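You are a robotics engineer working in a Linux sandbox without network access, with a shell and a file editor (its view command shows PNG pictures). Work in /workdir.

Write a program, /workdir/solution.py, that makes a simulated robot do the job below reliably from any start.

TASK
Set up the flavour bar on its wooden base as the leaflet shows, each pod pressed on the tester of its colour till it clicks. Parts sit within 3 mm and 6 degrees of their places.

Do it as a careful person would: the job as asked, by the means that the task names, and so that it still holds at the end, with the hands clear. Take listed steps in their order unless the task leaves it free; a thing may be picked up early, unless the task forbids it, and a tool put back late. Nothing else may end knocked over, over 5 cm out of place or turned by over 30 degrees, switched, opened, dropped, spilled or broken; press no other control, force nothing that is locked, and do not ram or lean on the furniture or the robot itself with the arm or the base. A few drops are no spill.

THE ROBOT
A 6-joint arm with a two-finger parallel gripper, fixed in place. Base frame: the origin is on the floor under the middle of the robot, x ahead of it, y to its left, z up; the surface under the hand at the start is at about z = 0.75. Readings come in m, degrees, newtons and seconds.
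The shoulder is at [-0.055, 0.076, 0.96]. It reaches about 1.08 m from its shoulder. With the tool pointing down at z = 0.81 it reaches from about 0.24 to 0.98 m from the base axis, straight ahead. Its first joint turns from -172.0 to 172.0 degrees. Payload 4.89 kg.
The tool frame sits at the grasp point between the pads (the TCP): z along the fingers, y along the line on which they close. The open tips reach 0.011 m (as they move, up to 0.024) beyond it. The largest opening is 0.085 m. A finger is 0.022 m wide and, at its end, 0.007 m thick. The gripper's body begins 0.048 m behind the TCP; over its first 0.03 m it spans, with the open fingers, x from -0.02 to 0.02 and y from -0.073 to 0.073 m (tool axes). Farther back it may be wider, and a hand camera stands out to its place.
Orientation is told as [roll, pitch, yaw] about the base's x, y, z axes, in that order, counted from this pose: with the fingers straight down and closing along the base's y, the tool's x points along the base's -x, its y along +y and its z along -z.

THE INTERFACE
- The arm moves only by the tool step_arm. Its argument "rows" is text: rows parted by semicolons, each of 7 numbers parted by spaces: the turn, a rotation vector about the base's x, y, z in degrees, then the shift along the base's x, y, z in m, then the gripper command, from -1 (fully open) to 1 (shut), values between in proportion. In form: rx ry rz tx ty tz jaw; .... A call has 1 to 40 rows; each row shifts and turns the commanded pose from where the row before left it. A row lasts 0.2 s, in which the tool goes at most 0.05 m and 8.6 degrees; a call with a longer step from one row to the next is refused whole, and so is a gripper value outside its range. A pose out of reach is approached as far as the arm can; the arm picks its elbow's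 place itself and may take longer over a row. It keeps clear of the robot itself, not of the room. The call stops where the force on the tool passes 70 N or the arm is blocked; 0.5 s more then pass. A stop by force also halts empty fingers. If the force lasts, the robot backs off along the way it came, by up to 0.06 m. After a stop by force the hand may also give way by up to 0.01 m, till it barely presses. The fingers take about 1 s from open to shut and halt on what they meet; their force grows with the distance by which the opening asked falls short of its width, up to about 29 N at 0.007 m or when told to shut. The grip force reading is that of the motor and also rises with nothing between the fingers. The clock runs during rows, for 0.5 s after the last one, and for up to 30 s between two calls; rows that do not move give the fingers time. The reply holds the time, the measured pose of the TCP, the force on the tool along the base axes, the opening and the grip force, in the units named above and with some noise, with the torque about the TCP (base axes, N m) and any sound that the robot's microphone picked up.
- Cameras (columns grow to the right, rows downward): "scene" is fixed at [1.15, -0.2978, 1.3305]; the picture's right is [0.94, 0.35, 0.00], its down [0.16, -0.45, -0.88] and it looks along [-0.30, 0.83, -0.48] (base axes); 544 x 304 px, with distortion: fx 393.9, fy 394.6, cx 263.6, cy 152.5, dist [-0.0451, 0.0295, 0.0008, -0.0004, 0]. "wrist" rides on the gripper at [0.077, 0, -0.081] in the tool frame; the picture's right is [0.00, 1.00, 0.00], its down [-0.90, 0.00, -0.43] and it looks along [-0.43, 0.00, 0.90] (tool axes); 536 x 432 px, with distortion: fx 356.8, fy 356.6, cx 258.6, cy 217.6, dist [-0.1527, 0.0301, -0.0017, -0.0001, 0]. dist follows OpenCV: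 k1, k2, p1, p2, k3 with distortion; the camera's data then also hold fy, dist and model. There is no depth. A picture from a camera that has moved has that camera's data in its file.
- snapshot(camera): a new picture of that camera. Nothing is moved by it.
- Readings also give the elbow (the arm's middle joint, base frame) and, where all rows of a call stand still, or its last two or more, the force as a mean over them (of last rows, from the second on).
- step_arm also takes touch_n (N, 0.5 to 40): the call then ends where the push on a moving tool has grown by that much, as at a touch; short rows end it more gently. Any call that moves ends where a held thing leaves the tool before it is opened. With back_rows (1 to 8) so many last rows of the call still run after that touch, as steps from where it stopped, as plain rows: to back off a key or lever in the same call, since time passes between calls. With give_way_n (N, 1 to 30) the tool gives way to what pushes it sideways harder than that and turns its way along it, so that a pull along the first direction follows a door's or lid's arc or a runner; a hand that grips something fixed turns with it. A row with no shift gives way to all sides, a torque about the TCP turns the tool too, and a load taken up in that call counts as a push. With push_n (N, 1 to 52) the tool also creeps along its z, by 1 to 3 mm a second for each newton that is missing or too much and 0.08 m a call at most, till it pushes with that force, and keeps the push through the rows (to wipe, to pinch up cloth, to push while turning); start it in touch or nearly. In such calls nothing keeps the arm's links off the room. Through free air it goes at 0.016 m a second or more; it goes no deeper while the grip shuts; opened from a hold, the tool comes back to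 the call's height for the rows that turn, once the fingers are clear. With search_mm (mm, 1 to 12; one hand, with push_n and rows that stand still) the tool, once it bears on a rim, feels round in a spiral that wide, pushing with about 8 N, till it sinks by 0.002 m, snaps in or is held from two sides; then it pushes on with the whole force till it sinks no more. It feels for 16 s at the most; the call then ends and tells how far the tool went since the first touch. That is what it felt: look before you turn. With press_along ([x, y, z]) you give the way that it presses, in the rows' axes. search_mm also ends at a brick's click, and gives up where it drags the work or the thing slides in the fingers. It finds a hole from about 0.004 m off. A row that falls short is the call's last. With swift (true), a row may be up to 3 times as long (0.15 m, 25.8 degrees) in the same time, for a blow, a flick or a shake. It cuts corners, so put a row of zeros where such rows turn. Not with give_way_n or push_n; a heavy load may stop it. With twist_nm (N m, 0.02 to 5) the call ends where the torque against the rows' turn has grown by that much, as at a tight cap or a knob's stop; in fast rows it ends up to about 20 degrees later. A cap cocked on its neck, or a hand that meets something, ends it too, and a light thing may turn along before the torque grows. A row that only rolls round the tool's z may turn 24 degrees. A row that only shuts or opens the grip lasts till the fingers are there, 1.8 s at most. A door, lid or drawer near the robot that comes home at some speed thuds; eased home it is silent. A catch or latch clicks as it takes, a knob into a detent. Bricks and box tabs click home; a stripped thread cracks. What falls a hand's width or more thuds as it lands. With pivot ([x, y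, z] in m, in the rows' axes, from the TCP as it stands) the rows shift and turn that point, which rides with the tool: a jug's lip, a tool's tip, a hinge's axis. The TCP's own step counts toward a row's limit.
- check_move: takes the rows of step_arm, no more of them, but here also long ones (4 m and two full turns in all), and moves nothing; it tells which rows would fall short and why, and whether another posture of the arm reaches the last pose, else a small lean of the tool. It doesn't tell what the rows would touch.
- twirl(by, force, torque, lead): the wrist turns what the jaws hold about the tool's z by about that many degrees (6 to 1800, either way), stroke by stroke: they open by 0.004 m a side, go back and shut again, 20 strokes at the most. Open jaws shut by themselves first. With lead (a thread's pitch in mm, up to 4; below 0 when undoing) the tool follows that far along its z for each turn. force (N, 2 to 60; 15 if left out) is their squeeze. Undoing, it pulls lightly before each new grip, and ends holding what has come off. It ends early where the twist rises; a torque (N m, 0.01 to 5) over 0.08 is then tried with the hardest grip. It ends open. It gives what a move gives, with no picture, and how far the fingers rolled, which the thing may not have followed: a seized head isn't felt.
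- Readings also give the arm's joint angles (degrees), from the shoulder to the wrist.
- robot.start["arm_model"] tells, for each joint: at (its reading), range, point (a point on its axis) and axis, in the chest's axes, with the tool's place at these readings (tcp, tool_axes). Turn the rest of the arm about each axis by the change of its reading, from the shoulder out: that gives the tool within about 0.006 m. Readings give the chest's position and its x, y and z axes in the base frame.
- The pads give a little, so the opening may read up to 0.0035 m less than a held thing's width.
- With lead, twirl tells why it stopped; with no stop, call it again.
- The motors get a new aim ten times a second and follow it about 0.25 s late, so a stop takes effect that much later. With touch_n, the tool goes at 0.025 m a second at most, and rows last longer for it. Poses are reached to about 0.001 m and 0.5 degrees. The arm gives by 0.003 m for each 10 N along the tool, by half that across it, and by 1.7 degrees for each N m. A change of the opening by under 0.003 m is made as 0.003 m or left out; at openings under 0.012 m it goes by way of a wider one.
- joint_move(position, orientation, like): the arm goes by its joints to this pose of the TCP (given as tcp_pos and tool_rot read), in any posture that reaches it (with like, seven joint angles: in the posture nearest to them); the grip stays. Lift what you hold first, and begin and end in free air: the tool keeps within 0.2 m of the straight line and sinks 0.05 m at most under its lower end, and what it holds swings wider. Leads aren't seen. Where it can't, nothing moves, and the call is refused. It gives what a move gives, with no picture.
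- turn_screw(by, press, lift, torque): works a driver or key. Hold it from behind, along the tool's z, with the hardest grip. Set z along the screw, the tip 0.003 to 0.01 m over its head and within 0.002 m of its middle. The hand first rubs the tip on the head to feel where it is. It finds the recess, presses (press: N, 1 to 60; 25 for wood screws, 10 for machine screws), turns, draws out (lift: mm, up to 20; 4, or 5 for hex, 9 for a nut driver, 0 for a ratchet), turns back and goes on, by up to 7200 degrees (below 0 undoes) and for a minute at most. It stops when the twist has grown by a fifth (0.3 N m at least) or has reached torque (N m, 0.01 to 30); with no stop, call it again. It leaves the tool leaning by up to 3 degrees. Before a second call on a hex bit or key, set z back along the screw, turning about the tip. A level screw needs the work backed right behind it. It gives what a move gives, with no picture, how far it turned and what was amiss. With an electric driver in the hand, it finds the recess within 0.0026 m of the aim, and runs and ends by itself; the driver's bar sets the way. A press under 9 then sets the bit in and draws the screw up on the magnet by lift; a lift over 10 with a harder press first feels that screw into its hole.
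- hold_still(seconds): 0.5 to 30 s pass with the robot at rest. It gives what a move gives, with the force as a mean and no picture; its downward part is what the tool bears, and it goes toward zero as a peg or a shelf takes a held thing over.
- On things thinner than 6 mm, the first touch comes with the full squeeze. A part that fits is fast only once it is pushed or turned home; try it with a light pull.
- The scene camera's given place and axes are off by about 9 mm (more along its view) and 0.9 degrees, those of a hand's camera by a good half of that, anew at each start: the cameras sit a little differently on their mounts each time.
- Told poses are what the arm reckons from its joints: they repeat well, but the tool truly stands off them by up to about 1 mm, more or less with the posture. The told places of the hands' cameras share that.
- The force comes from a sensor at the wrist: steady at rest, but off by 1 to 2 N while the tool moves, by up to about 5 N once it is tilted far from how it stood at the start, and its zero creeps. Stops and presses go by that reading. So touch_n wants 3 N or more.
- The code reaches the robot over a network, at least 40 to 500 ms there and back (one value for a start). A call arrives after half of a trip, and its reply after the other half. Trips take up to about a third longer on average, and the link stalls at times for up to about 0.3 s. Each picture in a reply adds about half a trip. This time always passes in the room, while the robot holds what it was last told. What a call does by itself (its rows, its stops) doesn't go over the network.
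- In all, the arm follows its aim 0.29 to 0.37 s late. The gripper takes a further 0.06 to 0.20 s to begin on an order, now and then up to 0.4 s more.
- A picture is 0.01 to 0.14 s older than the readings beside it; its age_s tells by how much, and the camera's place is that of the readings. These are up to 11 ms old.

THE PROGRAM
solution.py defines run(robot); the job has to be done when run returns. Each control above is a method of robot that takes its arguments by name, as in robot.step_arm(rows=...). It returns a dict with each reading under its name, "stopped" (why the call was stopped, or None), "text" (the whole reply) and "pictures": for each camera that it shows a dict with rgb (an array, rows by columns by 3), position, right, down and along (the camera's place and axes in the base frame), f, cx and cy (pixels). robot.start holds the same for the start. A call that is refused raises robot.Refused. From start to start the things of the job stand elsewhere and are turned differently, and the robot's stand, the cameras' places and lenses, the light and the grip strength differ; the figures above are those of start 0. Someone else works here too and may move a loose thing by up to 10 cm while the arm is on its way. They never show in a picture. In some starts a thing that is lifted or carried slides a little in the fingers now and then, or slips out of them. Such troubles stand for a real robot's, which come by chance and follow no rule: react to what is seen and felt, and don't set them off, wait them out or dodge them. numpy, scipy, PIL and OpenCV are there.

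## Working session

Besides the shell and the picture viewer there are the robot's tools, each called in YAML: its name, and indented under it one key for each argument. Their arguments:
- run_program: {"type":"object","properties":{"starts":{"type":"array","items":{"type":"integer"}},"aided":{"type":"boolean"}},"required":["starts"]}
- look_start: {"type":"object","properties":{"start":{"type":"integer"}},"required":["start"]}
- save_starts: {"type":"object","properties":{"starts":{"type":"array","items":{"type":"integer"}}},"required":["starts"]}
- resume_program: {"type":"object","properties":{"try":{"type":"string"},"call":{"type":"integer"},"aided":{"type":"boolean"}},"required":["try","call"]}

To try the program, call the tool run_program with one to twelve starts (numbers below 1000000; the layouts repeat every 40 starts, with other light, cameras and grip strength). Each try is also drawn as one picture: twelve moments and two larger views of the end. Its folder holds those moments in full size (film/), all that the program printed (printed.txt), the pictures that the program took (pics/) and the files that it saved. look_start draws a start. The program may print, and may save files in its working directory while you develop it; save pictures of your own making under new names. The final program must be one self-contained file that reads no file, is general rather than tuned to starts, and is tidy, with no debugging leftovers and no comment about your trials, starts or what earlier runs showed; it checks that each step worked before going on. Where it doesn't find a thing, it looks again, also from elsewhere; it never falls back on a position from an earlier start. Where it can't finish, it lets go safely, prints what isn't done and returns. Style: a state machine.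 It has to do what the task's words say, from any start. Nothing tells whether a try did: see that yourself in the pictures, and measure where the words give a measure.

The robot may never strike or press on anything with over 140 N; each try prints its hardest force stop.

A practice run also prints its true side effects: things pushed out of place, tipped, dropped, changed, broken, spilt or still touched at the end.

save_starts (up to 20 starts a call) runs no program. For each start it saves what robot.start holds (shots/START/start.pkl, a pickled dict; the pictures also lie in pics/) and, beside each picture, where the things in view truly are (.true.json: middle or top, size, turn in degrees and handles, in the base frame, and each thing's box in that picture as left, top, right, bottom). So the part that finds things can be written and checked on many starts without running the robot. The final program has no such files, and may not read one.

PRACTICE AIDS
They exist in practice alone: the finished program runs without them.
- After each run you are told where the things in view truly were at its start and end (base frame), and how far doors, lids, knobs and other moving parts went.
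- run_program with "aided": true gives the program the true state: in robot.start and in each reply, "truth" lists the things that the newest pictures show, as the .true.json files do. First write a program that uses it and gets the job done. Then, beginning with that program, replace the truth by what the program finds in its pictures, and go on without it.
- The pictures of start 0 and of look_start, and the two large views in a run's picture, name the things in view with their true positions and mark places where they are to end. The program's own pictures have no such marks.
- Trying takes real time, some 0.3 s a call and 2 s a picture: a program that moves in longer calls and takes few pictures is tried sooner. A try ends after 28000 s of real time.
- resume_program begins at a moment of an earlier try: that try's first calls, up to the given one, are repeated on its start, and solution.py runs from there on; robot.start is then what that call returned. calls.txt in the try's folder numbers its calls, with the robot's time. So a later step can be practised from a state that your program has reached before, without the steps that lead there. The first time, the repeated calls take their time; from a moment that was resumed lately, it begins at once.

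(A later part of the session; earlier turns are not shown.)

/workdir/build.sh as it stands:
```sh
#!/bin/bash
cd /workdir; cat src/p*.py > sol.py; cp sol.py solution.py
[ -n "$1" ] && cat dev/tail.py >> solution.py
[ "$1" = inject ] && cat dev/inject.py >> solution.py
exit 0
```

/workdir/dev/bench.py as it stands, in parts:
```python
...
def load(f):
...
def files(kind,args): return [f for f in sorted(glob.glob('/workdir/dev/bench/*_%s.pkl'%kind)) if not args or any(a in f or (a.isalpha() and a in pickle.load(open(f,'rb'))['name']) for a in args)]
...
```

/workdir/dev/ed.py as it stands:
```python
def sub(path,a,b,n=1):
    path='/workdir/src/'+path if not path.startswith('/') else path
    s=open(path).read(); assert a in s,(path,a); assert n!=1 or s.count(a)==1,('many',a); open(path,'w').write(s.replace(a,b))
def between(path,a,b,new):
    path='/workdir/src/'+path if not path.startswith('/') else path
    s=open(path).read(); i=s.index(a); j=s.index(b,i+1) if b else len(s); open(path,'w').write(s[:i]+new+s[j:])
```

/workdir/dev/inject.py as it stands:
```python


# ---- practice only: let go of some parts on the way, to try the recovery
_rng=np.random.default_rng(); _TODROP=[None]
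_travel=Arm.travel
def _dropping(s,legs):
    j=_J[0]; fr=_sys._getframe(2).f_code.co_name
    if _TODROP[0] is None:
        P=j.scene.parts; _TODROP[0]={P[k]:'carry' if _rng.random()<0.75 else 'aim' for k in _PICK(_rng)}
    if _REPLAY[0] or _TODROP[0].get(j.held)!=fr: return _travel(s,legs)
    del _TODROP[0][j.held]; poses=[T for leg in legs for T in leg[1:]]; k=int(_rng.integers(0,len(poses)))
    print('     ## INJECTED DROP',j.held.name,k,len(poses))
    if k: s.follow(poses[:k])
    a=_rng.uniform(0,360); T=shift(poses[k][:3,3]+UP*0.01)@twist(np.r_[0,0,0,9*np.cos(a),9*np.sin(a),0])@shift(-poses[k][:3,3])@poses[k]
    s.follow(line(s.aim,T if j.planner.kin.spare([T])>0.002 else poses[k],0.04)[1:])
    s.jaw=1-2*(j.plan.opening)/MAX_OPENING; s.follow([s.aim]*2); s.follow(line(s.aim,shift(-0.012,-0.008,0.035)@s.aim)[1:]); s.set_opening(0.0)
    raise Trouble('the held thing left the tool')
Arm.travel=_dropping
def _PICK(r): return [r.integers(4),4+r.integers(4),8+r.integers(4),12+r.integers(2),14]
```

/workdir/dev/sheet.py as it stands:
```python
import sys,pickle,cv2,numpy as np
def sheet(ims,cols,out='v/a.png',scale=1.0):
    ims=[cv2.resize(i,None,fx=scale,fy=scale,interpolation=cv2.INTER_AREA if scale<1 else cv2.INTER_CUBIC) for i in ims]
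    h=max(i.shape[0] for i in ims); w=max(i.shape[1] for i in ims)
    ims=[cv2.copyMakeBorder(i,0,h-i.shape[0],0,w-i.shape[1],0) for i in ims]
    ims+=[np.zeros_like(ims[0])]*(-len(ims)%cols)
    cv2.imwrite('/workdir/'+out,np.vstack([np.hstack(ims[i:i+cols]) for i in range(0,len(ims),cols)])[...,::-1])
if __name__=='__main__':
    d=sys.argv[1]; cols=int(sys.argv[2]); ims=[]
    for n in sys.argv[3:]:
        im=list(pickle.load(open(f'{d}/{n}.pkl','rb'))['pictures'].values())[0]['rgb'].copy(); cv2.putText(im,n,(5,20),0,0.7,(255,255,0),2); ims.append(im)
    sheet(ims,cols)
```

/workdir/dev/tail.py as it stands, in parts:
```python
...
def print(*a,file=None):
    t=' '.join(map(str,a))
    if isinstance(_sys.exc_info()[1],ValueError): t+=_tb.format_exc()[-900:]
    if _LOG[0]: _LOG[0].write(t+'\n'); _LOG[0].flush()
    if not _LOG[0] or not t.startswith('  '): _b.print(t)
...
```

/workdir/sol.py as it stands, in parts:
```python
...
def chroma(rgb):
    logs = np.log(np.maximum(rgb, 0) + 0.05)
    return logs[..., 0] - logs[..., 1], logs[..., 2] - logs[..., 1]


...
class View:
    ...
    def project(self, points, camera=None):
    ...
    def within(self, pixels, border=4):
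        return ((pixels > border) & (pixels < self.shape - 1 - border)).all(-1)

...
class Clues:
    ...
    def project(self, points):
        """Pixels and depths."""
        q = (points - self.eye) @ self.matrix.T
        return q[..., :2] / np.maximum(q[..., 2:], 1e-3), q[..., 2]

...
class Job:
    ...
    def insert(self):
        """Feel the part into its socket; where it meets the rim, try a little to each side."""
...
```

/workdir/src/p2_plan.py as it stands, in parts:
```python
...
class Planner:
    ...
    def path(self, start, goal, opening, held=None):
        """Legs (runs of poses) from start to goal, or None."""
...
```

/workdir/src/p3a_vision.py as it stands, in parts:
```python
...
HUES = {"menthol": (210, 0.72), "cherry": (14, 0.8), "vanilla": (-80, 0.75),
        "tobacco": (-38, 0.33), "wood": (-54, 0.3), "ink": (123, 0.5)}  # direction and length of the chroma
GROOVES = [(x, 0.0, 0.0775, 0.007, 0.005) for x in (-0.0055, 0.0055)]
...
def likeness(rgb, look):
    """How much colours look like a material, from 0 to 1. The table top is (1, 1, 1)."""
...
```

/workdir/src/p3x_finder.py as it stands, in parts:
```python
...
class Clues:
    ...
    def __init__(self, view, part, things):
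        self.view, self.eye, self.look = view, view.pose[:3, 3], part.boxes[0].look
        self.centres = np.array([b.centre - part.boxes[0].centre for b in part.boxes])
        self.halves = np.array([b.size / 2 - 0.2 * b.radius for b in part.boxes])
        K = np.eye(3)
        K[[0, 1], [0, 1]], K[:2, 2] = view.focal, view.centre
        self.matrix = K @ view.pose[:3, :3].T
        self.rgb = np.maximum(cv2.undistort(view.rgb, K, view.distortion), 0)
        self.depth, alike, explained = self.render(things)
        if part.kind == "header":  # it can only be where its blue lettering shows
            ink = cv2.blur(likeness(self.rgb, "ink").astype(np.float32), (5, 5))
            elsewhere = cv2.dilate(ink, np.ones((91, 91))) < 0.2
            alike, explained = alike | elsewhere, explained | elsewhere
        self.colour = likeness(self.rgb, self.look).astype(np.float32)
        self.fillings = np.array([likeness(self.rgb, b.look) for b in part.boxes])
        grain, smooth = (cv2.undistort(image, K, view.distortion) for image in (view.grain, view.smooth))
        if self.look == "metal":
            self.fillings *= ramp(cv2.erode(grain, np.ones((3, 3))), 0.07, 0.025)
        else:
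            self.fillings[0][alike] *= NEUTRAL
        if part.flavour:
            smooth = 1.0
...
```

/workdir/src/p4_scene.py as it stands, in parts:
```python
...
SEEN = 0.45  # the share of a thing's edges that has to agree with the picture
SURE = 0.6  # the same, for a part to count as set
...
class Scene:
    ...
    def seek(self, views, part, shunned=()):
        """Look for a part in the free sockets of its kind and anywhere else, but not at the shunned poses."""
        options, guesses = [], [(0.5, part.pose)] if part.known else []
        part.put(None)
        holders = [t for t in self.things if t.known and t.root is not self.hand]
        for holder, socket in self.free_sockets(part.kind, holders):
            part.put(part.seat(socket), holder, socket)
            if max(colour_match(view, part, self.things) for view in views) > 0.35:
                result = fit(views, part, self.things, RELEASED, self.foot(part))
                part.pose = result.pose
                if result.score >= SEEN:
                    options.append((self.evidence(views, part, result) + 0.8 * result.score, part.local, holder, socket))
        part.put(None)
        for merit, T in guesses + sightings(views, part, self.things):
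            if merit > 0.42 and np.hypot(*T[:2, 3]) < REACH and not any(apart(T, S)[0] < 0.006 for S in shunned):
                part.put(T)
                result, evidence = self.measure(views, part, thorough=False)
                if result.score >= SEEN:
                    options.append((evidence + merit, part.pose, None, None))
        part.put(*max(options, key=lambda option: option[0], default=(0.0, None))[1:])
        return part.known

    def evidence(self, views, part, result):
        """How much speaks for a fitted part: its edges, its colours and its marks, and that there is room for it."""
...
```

```bash
cd /workdir/dev && export OMP_NUM_THREADS=1 && cat > inkt.py <<'E'
from bench import *
ims=[]
for f in files('s',['header']):
    j,V,t=load(f)
    if not t: continue
    tag=f.split('/')[-1][4:-6]
    out=[]
    for v in V:
        c=v.project(np.array(t['centre'])); 
        if not v.within(c,10): continue
        r=110; x0,y0=np.clip(c-r,0,None).astype(int)
        crop=v.rgb[y0:y0+2*r,x0:x0+2*r]
        u,w=S.chroma(cv2.blur(crop,(3,3)))
        blue=(w-u)
        k=np.argsort(-blue.ravel())[:60]
        out.append('h%.0f l%.2f'%(np.degrees(np.arctan2(w.ravel()[k].mean(),u.ravel()[k].mean())),np.hypot(w.ravel()[k].mean(),u.ravel()[k].mean())))
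        if len(ims)<24: ims.append(cv2.resize((255*np.clip(crop/1.25,0,1)**0.8).astype(np.uint8),(230,230)))
    print(tag,out)
sheet(ims,6)
E
python3 inkt.py
```

```text
08_0000 ['h-155 l1.37', 'h-151 l1.21', 'h-159 l1.46']
16_0000 ['h118 l0.03', 'h-159 l0.50', 'h-156 l1.14']
31_0000 ['h-157 l1.11', 'h-157 l1.08', 'h-156 l1.14']
13_0811 ['h-159 l0.93', 'h-151 l0.79', 'h-161 l1.20']
3_1031 ['h-158 l0.84', 'h-162 l0.67', 'h-160 l0.66']
3_1049 ['h-157 l0.61', 'h-170 l0.28', 'h-156 l0.84']
3_1088 ['h-157 l0.77', 'h-170 l0.37', 'h-156 l1.05']
3_1106 ['h-157 l0.71', 'h-171 l0.32', 'h-156 l0.98']
5_0640 ['h-154 l0.99', 'h-159 l0.97', 'h-159 l1.35']
7_0945 ['h-153 l0.95', 'h119 l0.25', 'h-158 l1.31']
7_0982 ['h160 l0.27', 'h118 l0.20', 'h158 l0.21']
7_1000 ['h160 l0.27', 'h176 l0.06', 'h160 l0.25']
9_0699 ['h-151 l0.72', 'h-152 l0.54', 'h-158 l1.24']
9_0717 ['h-150 l0.57', 'h-156 l1.06', 'h-159 l1.34']
9_0747 ['h-156 l0.99', 'h-156 l0.91', 'h-155 l1.00']
```

View /workdir/v/a.png

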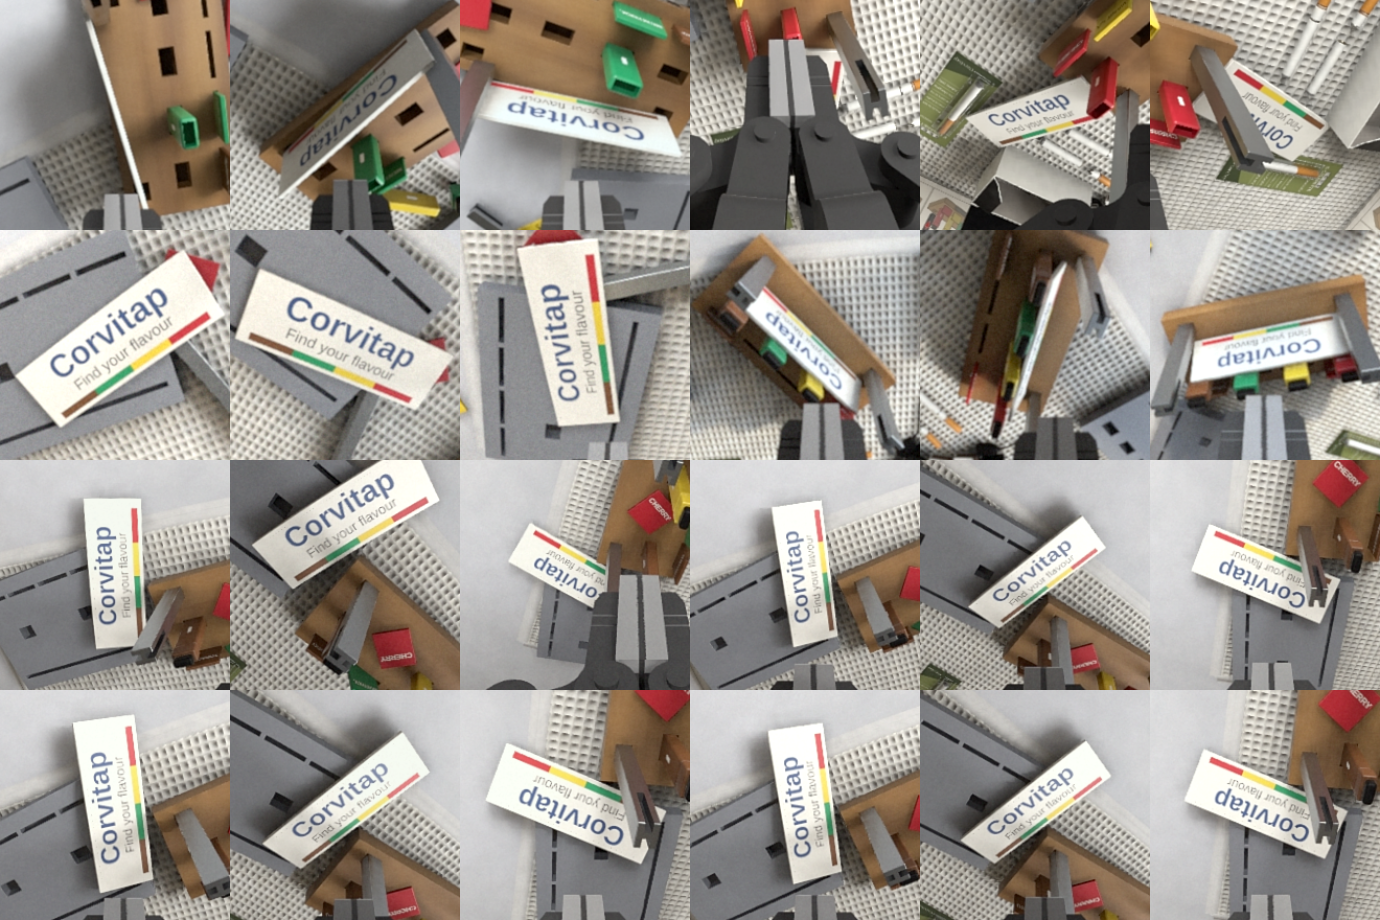

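```bash
cd /workdir/dev && export OMP_NUM_THREADS=1 && cat > inkt.py <<'E'
from bench import *
ims=[]
for f in files('s',['header']):
    j,V,t=load(f)
    if not t: continue
    tag=f.split('/')[-1][4:-6]
    out=[]
    for v in V:
        c=v.project(np.array(t['centre'])); 
        if not v.within(c,10): continue
        r=80; x0,y0=np.clip(c-r,0,None).astype(int)
        crop=v.rgb[y0:y0+2*r,x0:x0+2*r]
        u,w=S.chroma(cv2.blur(crop,(3,3)))
        blue=np.minimum(w,-2*u+0.1)*(crop.mean(-1)>0.3)
        k=np.argsort(-blue.ravel())[:60]
        out.append('h%.0f l%.2f'%(np.degrees(np.arctan2(w.ravel()[k].mean(),u.ravel()[k].mean())),np.hypot(w.ravel()[k].mean(),u.ravel()[k].mean())))
    print(tag,out)
E
python3 inkt.py
```

```text
08_0000 ['h113 l0.05', 'h79 l0.02', 'h118 l0.32']
16_0000 ['h-23 l0.02', 'h116 l0.15', 'h115 l0.11']
31_0000 ['h119 l0.37', 'h118 l0.35', 'h117 l0.31']
13_0811 ['h116 l0.22', 'h120 l0.12', 'h117 l0.24']
3_1031 ['h116 l0.26', 'h115 l0.29', 'h116 l0.21']
3_1049 ['h114 l0.19', 'h112 l0.16', 'h115 l0.23']
3_1088 ['h115 l0.26', 'h112 l0.21', 'h116 l0.31']
3_1106 ['h114 l0.23', 'h112 l0.18', 'h116 l0.26']
5_0640 ['h115 l0.16', 'h118 l0.23', 'h116 l0.06']
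7_0945 ['h155 l0.22', 'h118 l0.15', 'h123 l0.04']
7_0982 ['h116 l0.13', 'h118 l0.16', 'h112 l0.04']
7_1000 ['h120 l0.05', 'h111 l0.04', 'h158 l0.22']
9_0699 ['h107 l0.05', 'h109 l0.05', 'h58 l0.02']
9_0717 ['h108 l0.05', 'h113 l0.12', 'h155 l0.17']
9_0747 ['h114 l0.18', 'h115 l0.22', 'h112 l0.15']
```

```bash
cd /workdir && export OMP_NUM_THREADS=1 && python3 - <<'E'
import sys; sys.path.insert(0,'dev')
from ed import *
sub('src/p3x_finder.py','''        if part.kind == "header":  # it can only be where its blue lettering shows
            ink = cv2.blur(likeness(self.rgb, "ink").astype(np.float32), (5, 5))
            elsewhere = cv2.dilate(ink, np.ones((91, 91))) < 0.2
            alike, explained = alike | elsewhere, explained | elsewhere
''','')
sub('src/p3a_vision.py',', "ink": (123, 0.5)','')
E
./build.sh debug; cd dev; time python3 bench.py s header; cat ../src/p2_plan.py
```

```text
08_0000 header  none z56 t3 3s
16_0000 header  none z18 t88 3s
13_0811 header sock e94 t10 h4 z57 t12 3s
3_1049 header  none z21 t71 3s
5_0640 header  none z23 t90 3s
7_0945 header  none z51 t0 3s
7_0965 header sock FALSE None 3s
7_0982 header  none z51 t0 4s
9_0699 header  none z34 t90 3s
9_0717 header  none z34 t90 3s
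9_0747 header  none z20 t86 3s
4 of 15 h0.96/1.64 m1.04 h0.95/1.56 m0.73 h0.97/1.59 m0.46 h0.95/1.57 m0.47
# ------------------------------------------------------------------ planning

Grasp = namedtuple("Grasp", "cost local width lean")  # local: the tool in the part's frame
Plan = namedtuple("Plan", "grasp opening goal cost")
Nudge = namedtuple("Nudge", "tool travel pressing")


class Goal(namedtuple("Goal", "holder socket local depth cost")):
    """A place for a part in the holder's frame (the room's if None), depth deep in a hole."""

    @property
    def pose(self):
        return self.local if self.holder is None else self.holder.pose @ self.local


HOVER = 0.011
STAND_OFF = 0.022
DRAG = 0.025
LEAST_OPENING = 0.0125
GRIP_DEPTH = {"plate": 0.02, "tester": 0.026, "pod": 0.0135, "post": 0.03, "header": 0.018}


def line(A, B, step=0.012):
    """Poses on the straight way from A to B, both included."""
    d = B[:3, 3] - A[:3, 3]
    spin = untwist(B @ inv(A))[3:]
    n = int(max(1, np.ceil(np.linalg.norm(d) / step), np.ceil(np.linalg.norm(spin) / 5)))
    return [shift(A[:3, 3] + d * k / n) @ twist(np.r_[0, 0, 0, spin * k / n]) @ shift(-A[:3, 3]) @ A
            for k in range(n + 1)]


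def to_coords(T):
    """A tool pose as position, tilt and yaw; the yaw is unwrapped to suit the last joint."""
    z = T[:3, 2]
    tilt = unit(np.cross(-UP, z)) * tilt_of(-z)
    level = twist(np.r_[0, 0, 0, -tilt]) @ T @ DOWN_TOOL
    ahead = np.degrees(np.arctan2(T[1, 3], T[0, 3])) - 8
    yaw = ahead + (np.degrees(np.arctan2(level[1, 0], level[0, 0])) - ahead + 180) % 360 - 180
    return np.r_[T[:3, 3], tilt[:2], yaw]


def from_coords(c):
    return twist(np.r_[c[:5], 0]) @ turn("z", c[5]) @ DOWN_TOOL


def stride(a, b, step=0.04, angle=8.0):
    """How many steps the way between two sets of coordinates takes."""
    return max(np.linalg.norm(b[:3] - a[:3]) / step,
               (np.linalg.norm(b[3:5] - a[3:5]) + abs(b[5] - a[5])) / angle)


def sweep(a, b, step=0.04, angle=8.0):
    n = int(max(1, np.ceil(stride(a, b, step, angle))))
    return [from_coords(a + (b - a) * k / n) for k in range(n + 1)]


def leaning(part, lean):
    """The part's pose when it is tipped within the play of its socket."""
    foot = shift(0, 0, -part.size[2] / 2 + 0.006)
    return part.pose @ foot @ twist(np.r_[0, 0, 0, lean]) @ inv(foot)


def lies_flat(part):
    return part.size[1] < 0.005 and abs(part.pose[2, :3]).argmax() == 1


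def opening_for(width, wide=False):
    return max(width + (0.012 if wide else 0.006), LEAST_OPENING)


def floor_under(part, T):
    return min(part.lowest(T), TABLE_Z + MAT) - 0.004


def way_up(T):
    """The direction in which a part at a pose is lifted off or set in."""
    return T[:3, 2] if T[2, 2] > 0.99 else UP


def way_out(tool):
    """The direction in which the open hand comes to a part and leaves it."""
    return UP if abs(tool[2, 1]) < 0.5 else -tool[:3, 2]


def grasps(part):
    """All ways to take the part as it stands or lies."""
    R = part.pose[:3, :3]
    vertical = int(abs(R[2]).argmax())
    up = np.eye(3)[vertical] * np.sign(R[2, vertical])
    stands = vertical == 2
    pad = np.stack(np.meshgrid(np.linspace(-0.01, 0.01, 11), np.arange(0.001, 0.037, 0.002)), -1)
    found = []
    for closing in {0, 1, 2} - {vertical}:
        width = part.size[closing]
        in_a_row = part.kind == "plate" and closing == 0 and part.socket is not None
        if width > 0.07 or in_a_row:
            continue
        lengthwise = 3 - vertical - closing
        along = np.eye(3)[lengthwise]
        face = part.boxes[-1] if closing == 2 else part.boxes[0]
        length, height = face.size[lengthwise], face.size[vertical]
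        room = length / 2 - (0.008 if stands else 0.001)
        offsets = np.linspace(-room, room, 15 if length > 0.1 else 5) if room > 0.005 else [0.0]
        full = GRIP_DEPTH[part.kind] if stands else min(0.02, (height + part.size[vertical]) / 2 - 0.001)
        if lies_flat(part):
            depths = [0.001]
        else:
            depths = [full] if part.socket else [full, full - 0.002, 0.6 * full]
        thin_side = closing == 1 and part.kind in ("tester", "pod", "post")
        leans = (0, -2, 2, -4, 4) if part.socket is not None and closing == 1 else (0,)
        for depth, pitch, offset in itertools.product(depths, range(-70, 71, 5 if length > 0.1 else 10), offsets):
            pitch = pitch + (0 if stands or abs(pitch) < 25 else 5 * np.sign(pitch))
            s, c = np.sin(np.radians(pitch)), np.cos(np.radians(pitch))
            z = s * along - c * up
            sink = depth - 0.011 * abs(s) * (not stands or part.kind == "pod")
            bite = min(sink, height / 2) if not stands else sink / 2
            tip = face.centre + up * (height / 2 - sink) + along * (offset + min(bite * s / c, 0.012 * s, key=abs))
            tip[closing] = 0.0
            points = tip + pad[..., :1] * (c * along + s * up) - pad[..., 1:] * z - face.centre
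            area = ((abs(points @ along) < length / 2) & (abs(points @ up) < height / 2)).sum() * 4.0
            most = min(length, 0.022) * min(full, height) * 1e6
            if area < 0.3 * most and not lies_flat(part):
                continue
            for side, lean in itertools.product((1, -1), leans):
                y = np.eye(3)[closing] * side
                G = shift(tip - z * tip_reach(width))
                G[:3, :3] = np.c_[np.cross(y, z), y, z]
                cost = (12 * abs(offset) + 1.5 * max(0, 1 - area / most) + 0.25 * abs(lean) + 4 * (1 - depth / depths[0])
                        + 1.0 * thin_side + 0.5 * (closing == 2))
                found.append(Grasp(cost, G, width, tuple(along * lean)))
    return found


def wander(a, b, free):
    """A winding route between two sets of coordinates, grown in free steps from either end, or None."""
    random = np.random.default_rng(0)
    trees = [[a]], [[b]]
    for k in range(500):
        own, other = trees[k % 2], trees[1 - k % 2]
        aim = a + (b - a) * random.random(6)
        aim = aim * np.r_[1, 1, 1, [random.random()] * 2, 1] + random.normal((0, 0, 0.08, 0, 0, 0), (0.1, 0.1, 0.1, 15, 15, 35))
        route = min(own, key=lambda r: stride(r[-1], aim))
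        step = route[-1] + (aim - route[-1]) * min(1.0, random.uniform(0.5, 3) / stride(route[-1], aim))
        if free(route[-1], step):
            own.append(route + [step])
            back = min(other, key=lambda r: stride(r[-1], step))
            if free(step, back[-1]):
                whole = own[-1] + back[::-1]
                route = [0]
                while route[-1] < len(whole) - 1:
                    i = route[-1]
                    route.append(next(j for j in range(len(whole) - 1, i, -1) if j == i + 1 or free(whole[i], whole[j])))
                return [whole[i] for i in route][::-1 if k % 2 else 1]
    return None


class Planner:
    """Chooses grasps, views and paths that the arm can reach and that touch nothing."""

    def __init__(self, kinematics, things):
        self.kin, self.things = kinematics, things

    def obstacles(self, without=()):
        return stack([s for t in self.things if t.known and not any(t.rides_on(w) for w in without)
                      for s in t.solids()])

    def gaps(self, tools, opening, obstacles, load=(), floor=TABLE_Z + MAT):
        """The clearance of hand, load and arm at each of the tool poses; the fingertips may go down to floor."""
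        tools = np.asarray(tools)
        local, half = stack(hand_solids(opening) + list(load))
        boxes = tools[:, None] @ local
        low = boxes[..., 2, 3] - (abs(boxes[..., 2, :3]) * half).sum(-1) - TABLE_Z - MAT
        low[:, 8:11] -= 0.02
        low[:, :4] += TABLE_Z + MAT - floor
        near = box_gaps(boxes.reshape(-1, 4, 4), np.tile(half, (len(tools), 1)), *obstacles).reshape(low.shape)
        _, _, chain, radii = self.kin.posture(tools)
        B, b_half = obstacles
        inside = (chain[:, :, None, None] - B[:, None, :3, 3]) @ B[:, :3, :3]
        distance = np.linalg.norm(np.maximum(abs(inside[..., 0, :]) - b_half, 0), axis=-1).min(-1, initial=1.0)
        return np.c_[low, near, np.minimum(distance, chain[..., 2] - TABLE_Z - 0.05) - radii].min(1)

    def gap(self, tools, opening, obstacles, load=(), floor=TABLE_Z + MAT):
        return self.gaps(tools, opening, obstacles, load, floor).min()

    def path(self, start, goal, opening, held=None):
        """Legs (runs of poses) from start to goal, or None."""
        obstacles = self.obstacles([held] if held else [])
        load = held.solids(held.local) if held else ()
        a, b = to_coords(start), to_coords(goal)
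        ends = [self.gap([T], opening, obstacles, load) for T in (start, goal)]
        if ends[1] < -0.001:
            return None
        reach = min(self.kin.spare([start]), self.kin.spare([goal]), 0.003) - 0.0005
        tried = {}

        def free(p, q, wanted=0.02):
            key = (p.tobytes(), q.tobytes(), wanted)
            if key not in tried:
                tools = np.array(sweep(p, q, 0.012, 4))
                need = np.full(len(tools), wanted)
                for end, room in zip((start, goal), ends):
                    away = np.linalg.norm(tools[:, :3, 3] - end[:3, 3], axis=1)
                    need = np.minimum(need, room - 0.002 + 12.5 * wanted * np.maximum(away - 0.04, 0))
                levels = np.floor(need / 0.003).astype(int)
                tried[key] = self.kin.spare(tools) > reach and all(
                    self.gap(tools[levels == k], opening, obstacles, load) > need[levels == k].min()
                    for k in np.unique(levels))
            return tried[key]

        def vias(c):
            inward = -unit(np.r_[c[:2] - self.kin.shoulder[:2], 0])
            moves = [UP * rise + inward * back
                     for rise in (0.02, 0.05, 0.09, 0.14, 0.2) for back in (0, 0.03, 0.08, 0.16)]
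            moves += [inward * back + np.cross(UP, inward) * aside + UP * rise
                      for back in (0.08, 0.2) for aside in (-0.08, 0, 0.08) for rise in (0, 0.03, 0.1)]
            return [c] + [c + np.r_[m, 0, 0, 0] for m in moves]

        def length(route):
            return sum(stride(p, q) + 2 * (p is not q) for p, q in zip(route, route[1:]))

        if not free(a, b):
            firsts = [p for p in vias(a) if p is a or free(a, p)]
            lasts = [q for q in vias(b) if q is b or free(q, b)]
            routes = sorted(([a, p, q, b] for p in firsts for q in lasts), key=length)
            route = next((r for r in routes[:150] + routes[150::12] if free(r[1], r[2])), None)
            route = route or wander(a, b, lambda p, q: free(p, q, 0.012))
        else:
            route = [a, b]
        return route and [sweep(p, q) for p, q in zip(route, route[1:]) if p is not q]

    def views(self, target, distance, opening, held, yaws, pitches):
        """Tool poses, in order of merit, from which the hand camera sees a point."""
        obstacles = self.obstacles([held] if held else [])
        load = held.solids(held.local) if held else ()
        ahead = np.degrees(np.arctan2(target[1], target[0]))
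        for more, pitch, yaw in itertools.product((0, 0.04, 0.08, 0.14), pitches, yaws):
            T = turn("z", ahead + yaw) @ turn("y", pitch) @ DOWN_TOOL
            ray = unit(CAMERA_ALONG + (0.12, 0, 0))
            T[:3, 3] = target - T[:3, :3] @ (CAMERA_AT + ray * (distance + more))
            if self.kin.spare([T]) > 0.01 and self.gap([T], opening, obstacles, load) > 0.025:
                yield T

    def stand_off(self, part, T, tool, opening):
        """How far the open hand must back away to be well clear of the part at pose T."""
        local, half = stack(hand_solids(opening)[:2])
        out = way_out(tool)
        tips = tool @ local
        nearest = (tips[:, :3, 3] @ out - (abs(out @ tips[:, :3, :3]) * half).sum(-1)).min()
        return T[:3, 3] @ out + abs(out @ T[:3, :3]) @ part.size / 2 - nearest + STAND_OFF

    def handling(self, part, T, grasp, opening, depth, obstacles):
        """The clearance and the spare reach of the hand at a part, down to it and up from it."""
        tool = T @ grasp.local
        out = way_out(tool)
        away = shift(out * self.stand_off(part, T, tool, opening)) @ tool
        lifted = shift(way_up(T) * (depth + HOVER + 0.004)) @ tool
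        spare = self.kin.spare([tool, away, lifted])
        if spare < 0.001:
            return -1.0, spare
        floor = floor_under(part, T)
        run = line(tool, away)
        palm, palm_half = stack(hand_solids(opening)[6:])
        return min(self.gap(run, opening, obstacles, floor=floor),
                   self.gap(line(tool, lifted), grasp.width, obstacles, floor=floor),
                   box_gaps(tool @ palm[2:], palm_half[2:], *stack(part.solids(T))).min()), spare

    def plan(self, part, goals, barred=()):
        """The best grasp with which the part can be taken and set at one of the goals."""
        obstacles = self.obstacles([part])
        depth = part.socket.depth if part.socket else 0.0
        usable = [g for g in grasps(part)
                  if not any(np.less(apart(g.local, b.local), (0.006, 15)).all() for b in barred)]
        if not usable or not goals:
            return None
        leans = {lean: leaning(part, lean) for lean in {g.lean for g in usable}}
        local = np.array([g.local for g in usable])

        def posture_cost(tools):
            spare, roll, _, _ = self.kin.posture(tools)
            tilt = np.degrees(np.arccos(np.clip(-tools[:, 2, 2], -1, 1)))
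            cost = (tilt / 45) ** 2 + 0.01 * tilt + 0.3 * (roll / 150) ** 4
            return np.where((spare < 0.001) | (abs(roll) > self.kin.roll_limit - 4) | (tilt > 95), np.inf, cost)

        def blocked(tools, chosen, T):
            """A quick test of many grasps at once."""
            result, widths = ~chosen, np.array([g.width for g in usable])
            for width in set(widths[chosen]):
                k = chosen & (widths == width)
                result[k] = self.gaps(tools[k], opening_for(width), obstacles, floor=floor_under(part, T)) < 0.001
            return result

        tools = np.array([leans[g.lean] for g in usable]) @ local
        taking = [g.cost for g in usable] + posture_cost(tools)
        taking[blocked(tools, np.isfinite(taking), part.pose)] = np.inf
        costs = np.array([taking + posture_cost(goal.pose @ local) + goal.cost for goal in goals])
        best, best_cost, picks, shut, tested = None, np.inf, {}, {}, Counter()
        for j, k in zip(*np.unravel_index(np.argsort(costs, axis=None), costs.shape)):
            if costs[j, k] >= best_cost:
                break
            grasp, goal = usable[k], goals[j]
            tested[j] += 1
            if tested[j] == 4:
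                shut[j] = blocked(goal.pose @ local, costs[j] < best_cost, goal.pose)
            if j in shut and shut[j][k]:
                continue
            for wide in (True, False):
                opening = opening_for(grasp.width, wide)
                if (k, wide) not in picks:
                    picks[k, wide] = self.handling(part, leans[grasp.lean], grasp, opening, depth, obstacles)
                gap, spare = picks[k, wide]
                if gap > 0.001:
                    gap, spare = np.minimum((gap, spare), self.handling(
                        part, goal.pose, grasp, opening, goal.depth, obstacles))
                cost = costs[j, k] + 0.4 * (not wide) + 400 * max(0, 0.005 - gap) + 200 * max(0, 0.01 - spare)
                if gap > 0.001 and cost < best_cost:
                    best, best_cost = Plan(grasp, opening, goal, cost), cost
        return best

    def pushing(self, part, spot, axis, travel):
        """A pose of the shut fingertips on a spot of the part, free to go on by travel."""
        obstacles = self.obstacles([part])
        inward = unit(np.r_[spot[:2] - self.kin.shoulder[:2], 0])
        upright = turn(unit(np.cross(UP, axis)), tilt_of(axis))
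        own_yaw = np.degrees(np.arctan2(part.pose[1, 0], part.pose[0, 0]))
        ahead = np.degrees(np.arctan2(spot[1], spot[0]))
        yaws = sorted(own_yaw + np.arange(0, 360, 45), key=lambda a: (a - own_yaw) % 90 * 9 + abs((a - ahead + 180) % 360 - 180))
        for tilt, yaw in itertools.product((0, 4, 8, 15), yaws):
            T = shift(spot) @ turn(np.cross(inward, UP), tilt) @ upright @ turn("z", yaw) @ DOWN_TOOL
            T = T @ shift(0, 0, -tip_reach(0))
            run = line(shift(axis * STAND_OFF / 2) @ T, T) + line(T, shift(travel) @ T)
            if self.kin.spare(run) > 0.004 and self.gap(run, 0.0, obstacles, floor=TABLE_Z - MAT) > 0.002:
                return T
        return None

    def drags(self, part):
        """Level shifts that take a loose part away from its neighbours, the best first."""
        obstacles = self.obstacles([part])

        def room(move):
            return box_gaps(*stack(part.solids(shift(move + UP * MAT) @ part.pose)), *obstacles).min()

        moves = [apply(turn("z", a), (DRAG, 0, 0)) for a in range(0, 360, 15)]
        free = [m for m in moves if min(room(m * k) for k in (0.15, 0.3, 0.6)) > room(0 * m) - 0.0005]
        return sorted(free, key=lambda m: -room(m))

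    def nudges(self, part):
        """Ways to shift a loose part with the shut fingertips: pressing on its top, and pushing from behind."""
        body, half = part.solids()[0]
        middle, upward, longest = body[:3, 3], abs(body[2, :3]).argmax(), half.argmax()
        top = middle + body[:3, upward] * np.sign(body[2, upward]) * half[upward]
        tall = abs(body[2, :3]) @ half * 2
        from_above, from_behind = [], []
        for move in self.drags(part):
            way = unit(move)
            if upward != 2 and half[upward] < 0.015:
                ahead = 0.6 * half[longest] * body[:3, longest] * np.sign(way @ body[:3, longest])
                tools = (self.pushing(part, spot, UP, move) for spot in (top, top + ahead))
                from_above += [Nudge(tool, move, True) for tool in tools if tool is not None][:1]
            if tall > 0.008:
                behind = middle - way * ((half / (abs(way @ body[:3, :3]) + 1e-9)).min() + 0.018)
                behind[2] = part.lowest() + max(0.005, 0.3 * tall)
                tool = self.pushing(part, behind, UP, move + way * 0.008)
                from_behind += [Nudge(tool, move + way * 0.008, False)] * (tool is not None)
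        return [ways for ways in (from_above, from_behind) if ways]Traceback (most recent call last):
  File "<stdin>", line 3, in <module>
  File "/workdir/dev/ed.py", line 3, in sub
    s=open(path).read(); assert a in s,(path,a); assert n!=1 or s.count(a)==1,('many',a); open(path,'w').write(s.replace(a,b))
      ~~~~^^^^^^
FileNotFoundError: [Errno 2] No such file or directory: '/workdir/src/src/p3x_finder.py'

real	1m25.382s
user	1m22.978s
sys	0m1.052s
```

```bash
cd /workdir && export OMP_NUM_THREADS=1 && cat dev/ed.py && python3 - <<'E'
import sys; sys.path.insert(0,'dev')
from ed import *
sub('p3x_finder.py','''        if part.kind == "header":  # it can only be where its blue lettering shows
            ink = cv2.blur(likeness(self.rgb, "ink").astype(np.float32), (5, 5))
            elsewhere = cv2.dilate(ink, np.ones((91, 91))) < 0.2
            alike, explained = alike | elsewhere, explained | elsewhere
''','')
sub('p3a_vision.py',', "ink": (123, 0.5)','')
sub('p4_scene.py','''                if result.score >= SEEN:
                    options.append((self.evidence(views, part, result) + 0.8''','''                if result.score >= SURE:
                    options.append((self.evidence(views, part, result) + 0.8''')
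E
./build.sh debug; cd dev; time python3 bench.py s header
```

```text
def sub(path,a,b,n=1):
    path='/workdir/src/'+path if not path.startswith('/') else path
    s=open(path).read(); assert a in s,(path,a); assert n!=1 or s.count(a)==1,('many',a); open(path,'w').write(s.replace(a,b))
def between(path,a,b,new):
    path='/workdir/src/'+path if not path.startswith('/') else path
    s=open(path).read(); i=s.index(a); j=s.index(b,i+1) if b else len(s); open(path,'w').write(s[:i]+new+s[j:])
16_0000 header 0.63/1.07 m0.30 e12 t4 h0 z18 t88 8s
7_0982 header  none z51 t0 4s
13 of 15 h0.63/1.30 m0.40 h0.96/1.64 m1.04 h0.79/1.46 m0.23 h0.95/1.56 m0.73 h0.98/1.61 m0.51 h0.97/1.58 m0.46 h0.95/1.57 m0.47 h0.83/1.38 m0.55 h0.66/1.20 m0.16 h0.80/1.31 m0.14 h0.89/1.47 m0.62 h0.95/1.57 m0.72
real	2m33.307s
user	2m28.668s
sys	0m1.256s
```

```bash
cd /workdir && cat dev/plantest.py | head -40; cat build.sh; ls runs 2>/dev/null | tail -3; ls
```

```text
import sys;sys.path.insert(0,'/workdir')
from sol import *
import json,pickle,time
class R:
    def __init__(s,n): s.start=pickle.load(open(f'/workdir/shots/{n}/start.pkl','rb'))
def world(s):
    j=Job(R(s)); sc=j.scene
    t=json.load(open(f'/workdir/shots/{s}/pics/000_scene.true.json'))['things']; T={x['name']:x for x in t}
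    P=lambda n,z=None:shift(*T[n]['centre'][:2],T[n]['centre'][2] if z is None else z)@turn('z',T[n]['yaw'])
    A,B=sc.racks; sc.base.put(P('flavour bar base',0.776))
    A.put(P('cherry tester',0.771)@shift(-0.023,-0.03,0)); B.put(P('header board',0.771)@shift(0,-0.058,0))
    del sc.things[19:]
    def st(p,h,k): sk=[x for x in h.sockets if x.kind==p.kind][k]; p.put(p.seat(sk),h,sk)
    for k,p in enumerate(sc.parts):
        if p.kind=='plate': st(p,B,'mctv'.index(p.name[0]))
        elif p.kind=='tester': st(p,A,'vtcm'.index(p.name[0]))
        elif p.kind=='post': st(p,B,k-12)
        elif p.kind=='header': st(p,B,0)
        elif p.name in T:
            if T[p.name]['tilt']==0: st(p,A,int(round(apply(inv(A.pose),T[p.name]['centre'])[0]/0.046+1.5)))
            else: p.put(P(p.name)@turn('x',T[p.name]['tilt']))
    return j
def carry(j,p,out):
    pl=j.planner; sc=j.scene; j.part=p; c=sc.base.pose[:3,3]*(1,1,0); spot=c-0.24*unit(c)+UP*TABLE_Z; tag=''
    for n in range(4):
        r=pl.plan(p,j.homes(p)+j.rack_stops(p))
        if p.socket is None and r is None: r=pl.plan(p,j.other_stops(p,spot))
        if r is None:
            if p.socket is None:
                d=pl.drags(p); tag+='DRAG '
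                if d: p.pose=shift(d[0])@p.pose; continue
            tag+='FAIL'; break
        T=leaning(p,r.grasp.lean); tool=T@r.grasp.local; d=p.socket.depth if p.socket else 0; G=r.goal.pose
        a=shift(T[:3,2]*(d+HOVER+0.004) if d else UP*0.015)@tool; sc.hand.put(a); p.put(inv(r.grasp.local),sc.hand)
        path=pl.path(a,shift(way_up(G)*(r.goal.depth+HOVER))@G@r.grasp.local,r.grasp.width,p)
        p.put(*((r.goal.local,r.goal.holder,r.goal.socket) if r.goal.socket else (G,))); home=j.at_home(p)
        if r.cost>2.5 or path is None or not home or tag: tag+='%d/%d%s%s%s(%.0f) '%(tilt_of(-tool[:3,2]),tilt_of(-(G@r.grasp.local)[:3,2]),'' if home else 'R' if r.goal.socket else 'E' if r.goal.depth else 'T','F' if home and r.goal.local[0,0]<0 and p.kind not in('pod','post') else '','NOPATH' if path is None else '',r.cost)
        if home: break
    else: tag+='LOOP'
    h,sk=j.places[p]; p.put(p.seat(sk),h,sk)
#!/bin/bash
cd /workdir; cat src/p*.py > sol.py; cp sol.py solution.py
[ -n "$1" ] && cat dev/tail.py >> solution.py
[ "$1" = inject ] && cat dev/inject.py >> solution.py
exit 0
017_start5
018_start5
018_start9
build.sh
dev
pics
runs
shots
sol.py
solution.py
src
start0
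v
```

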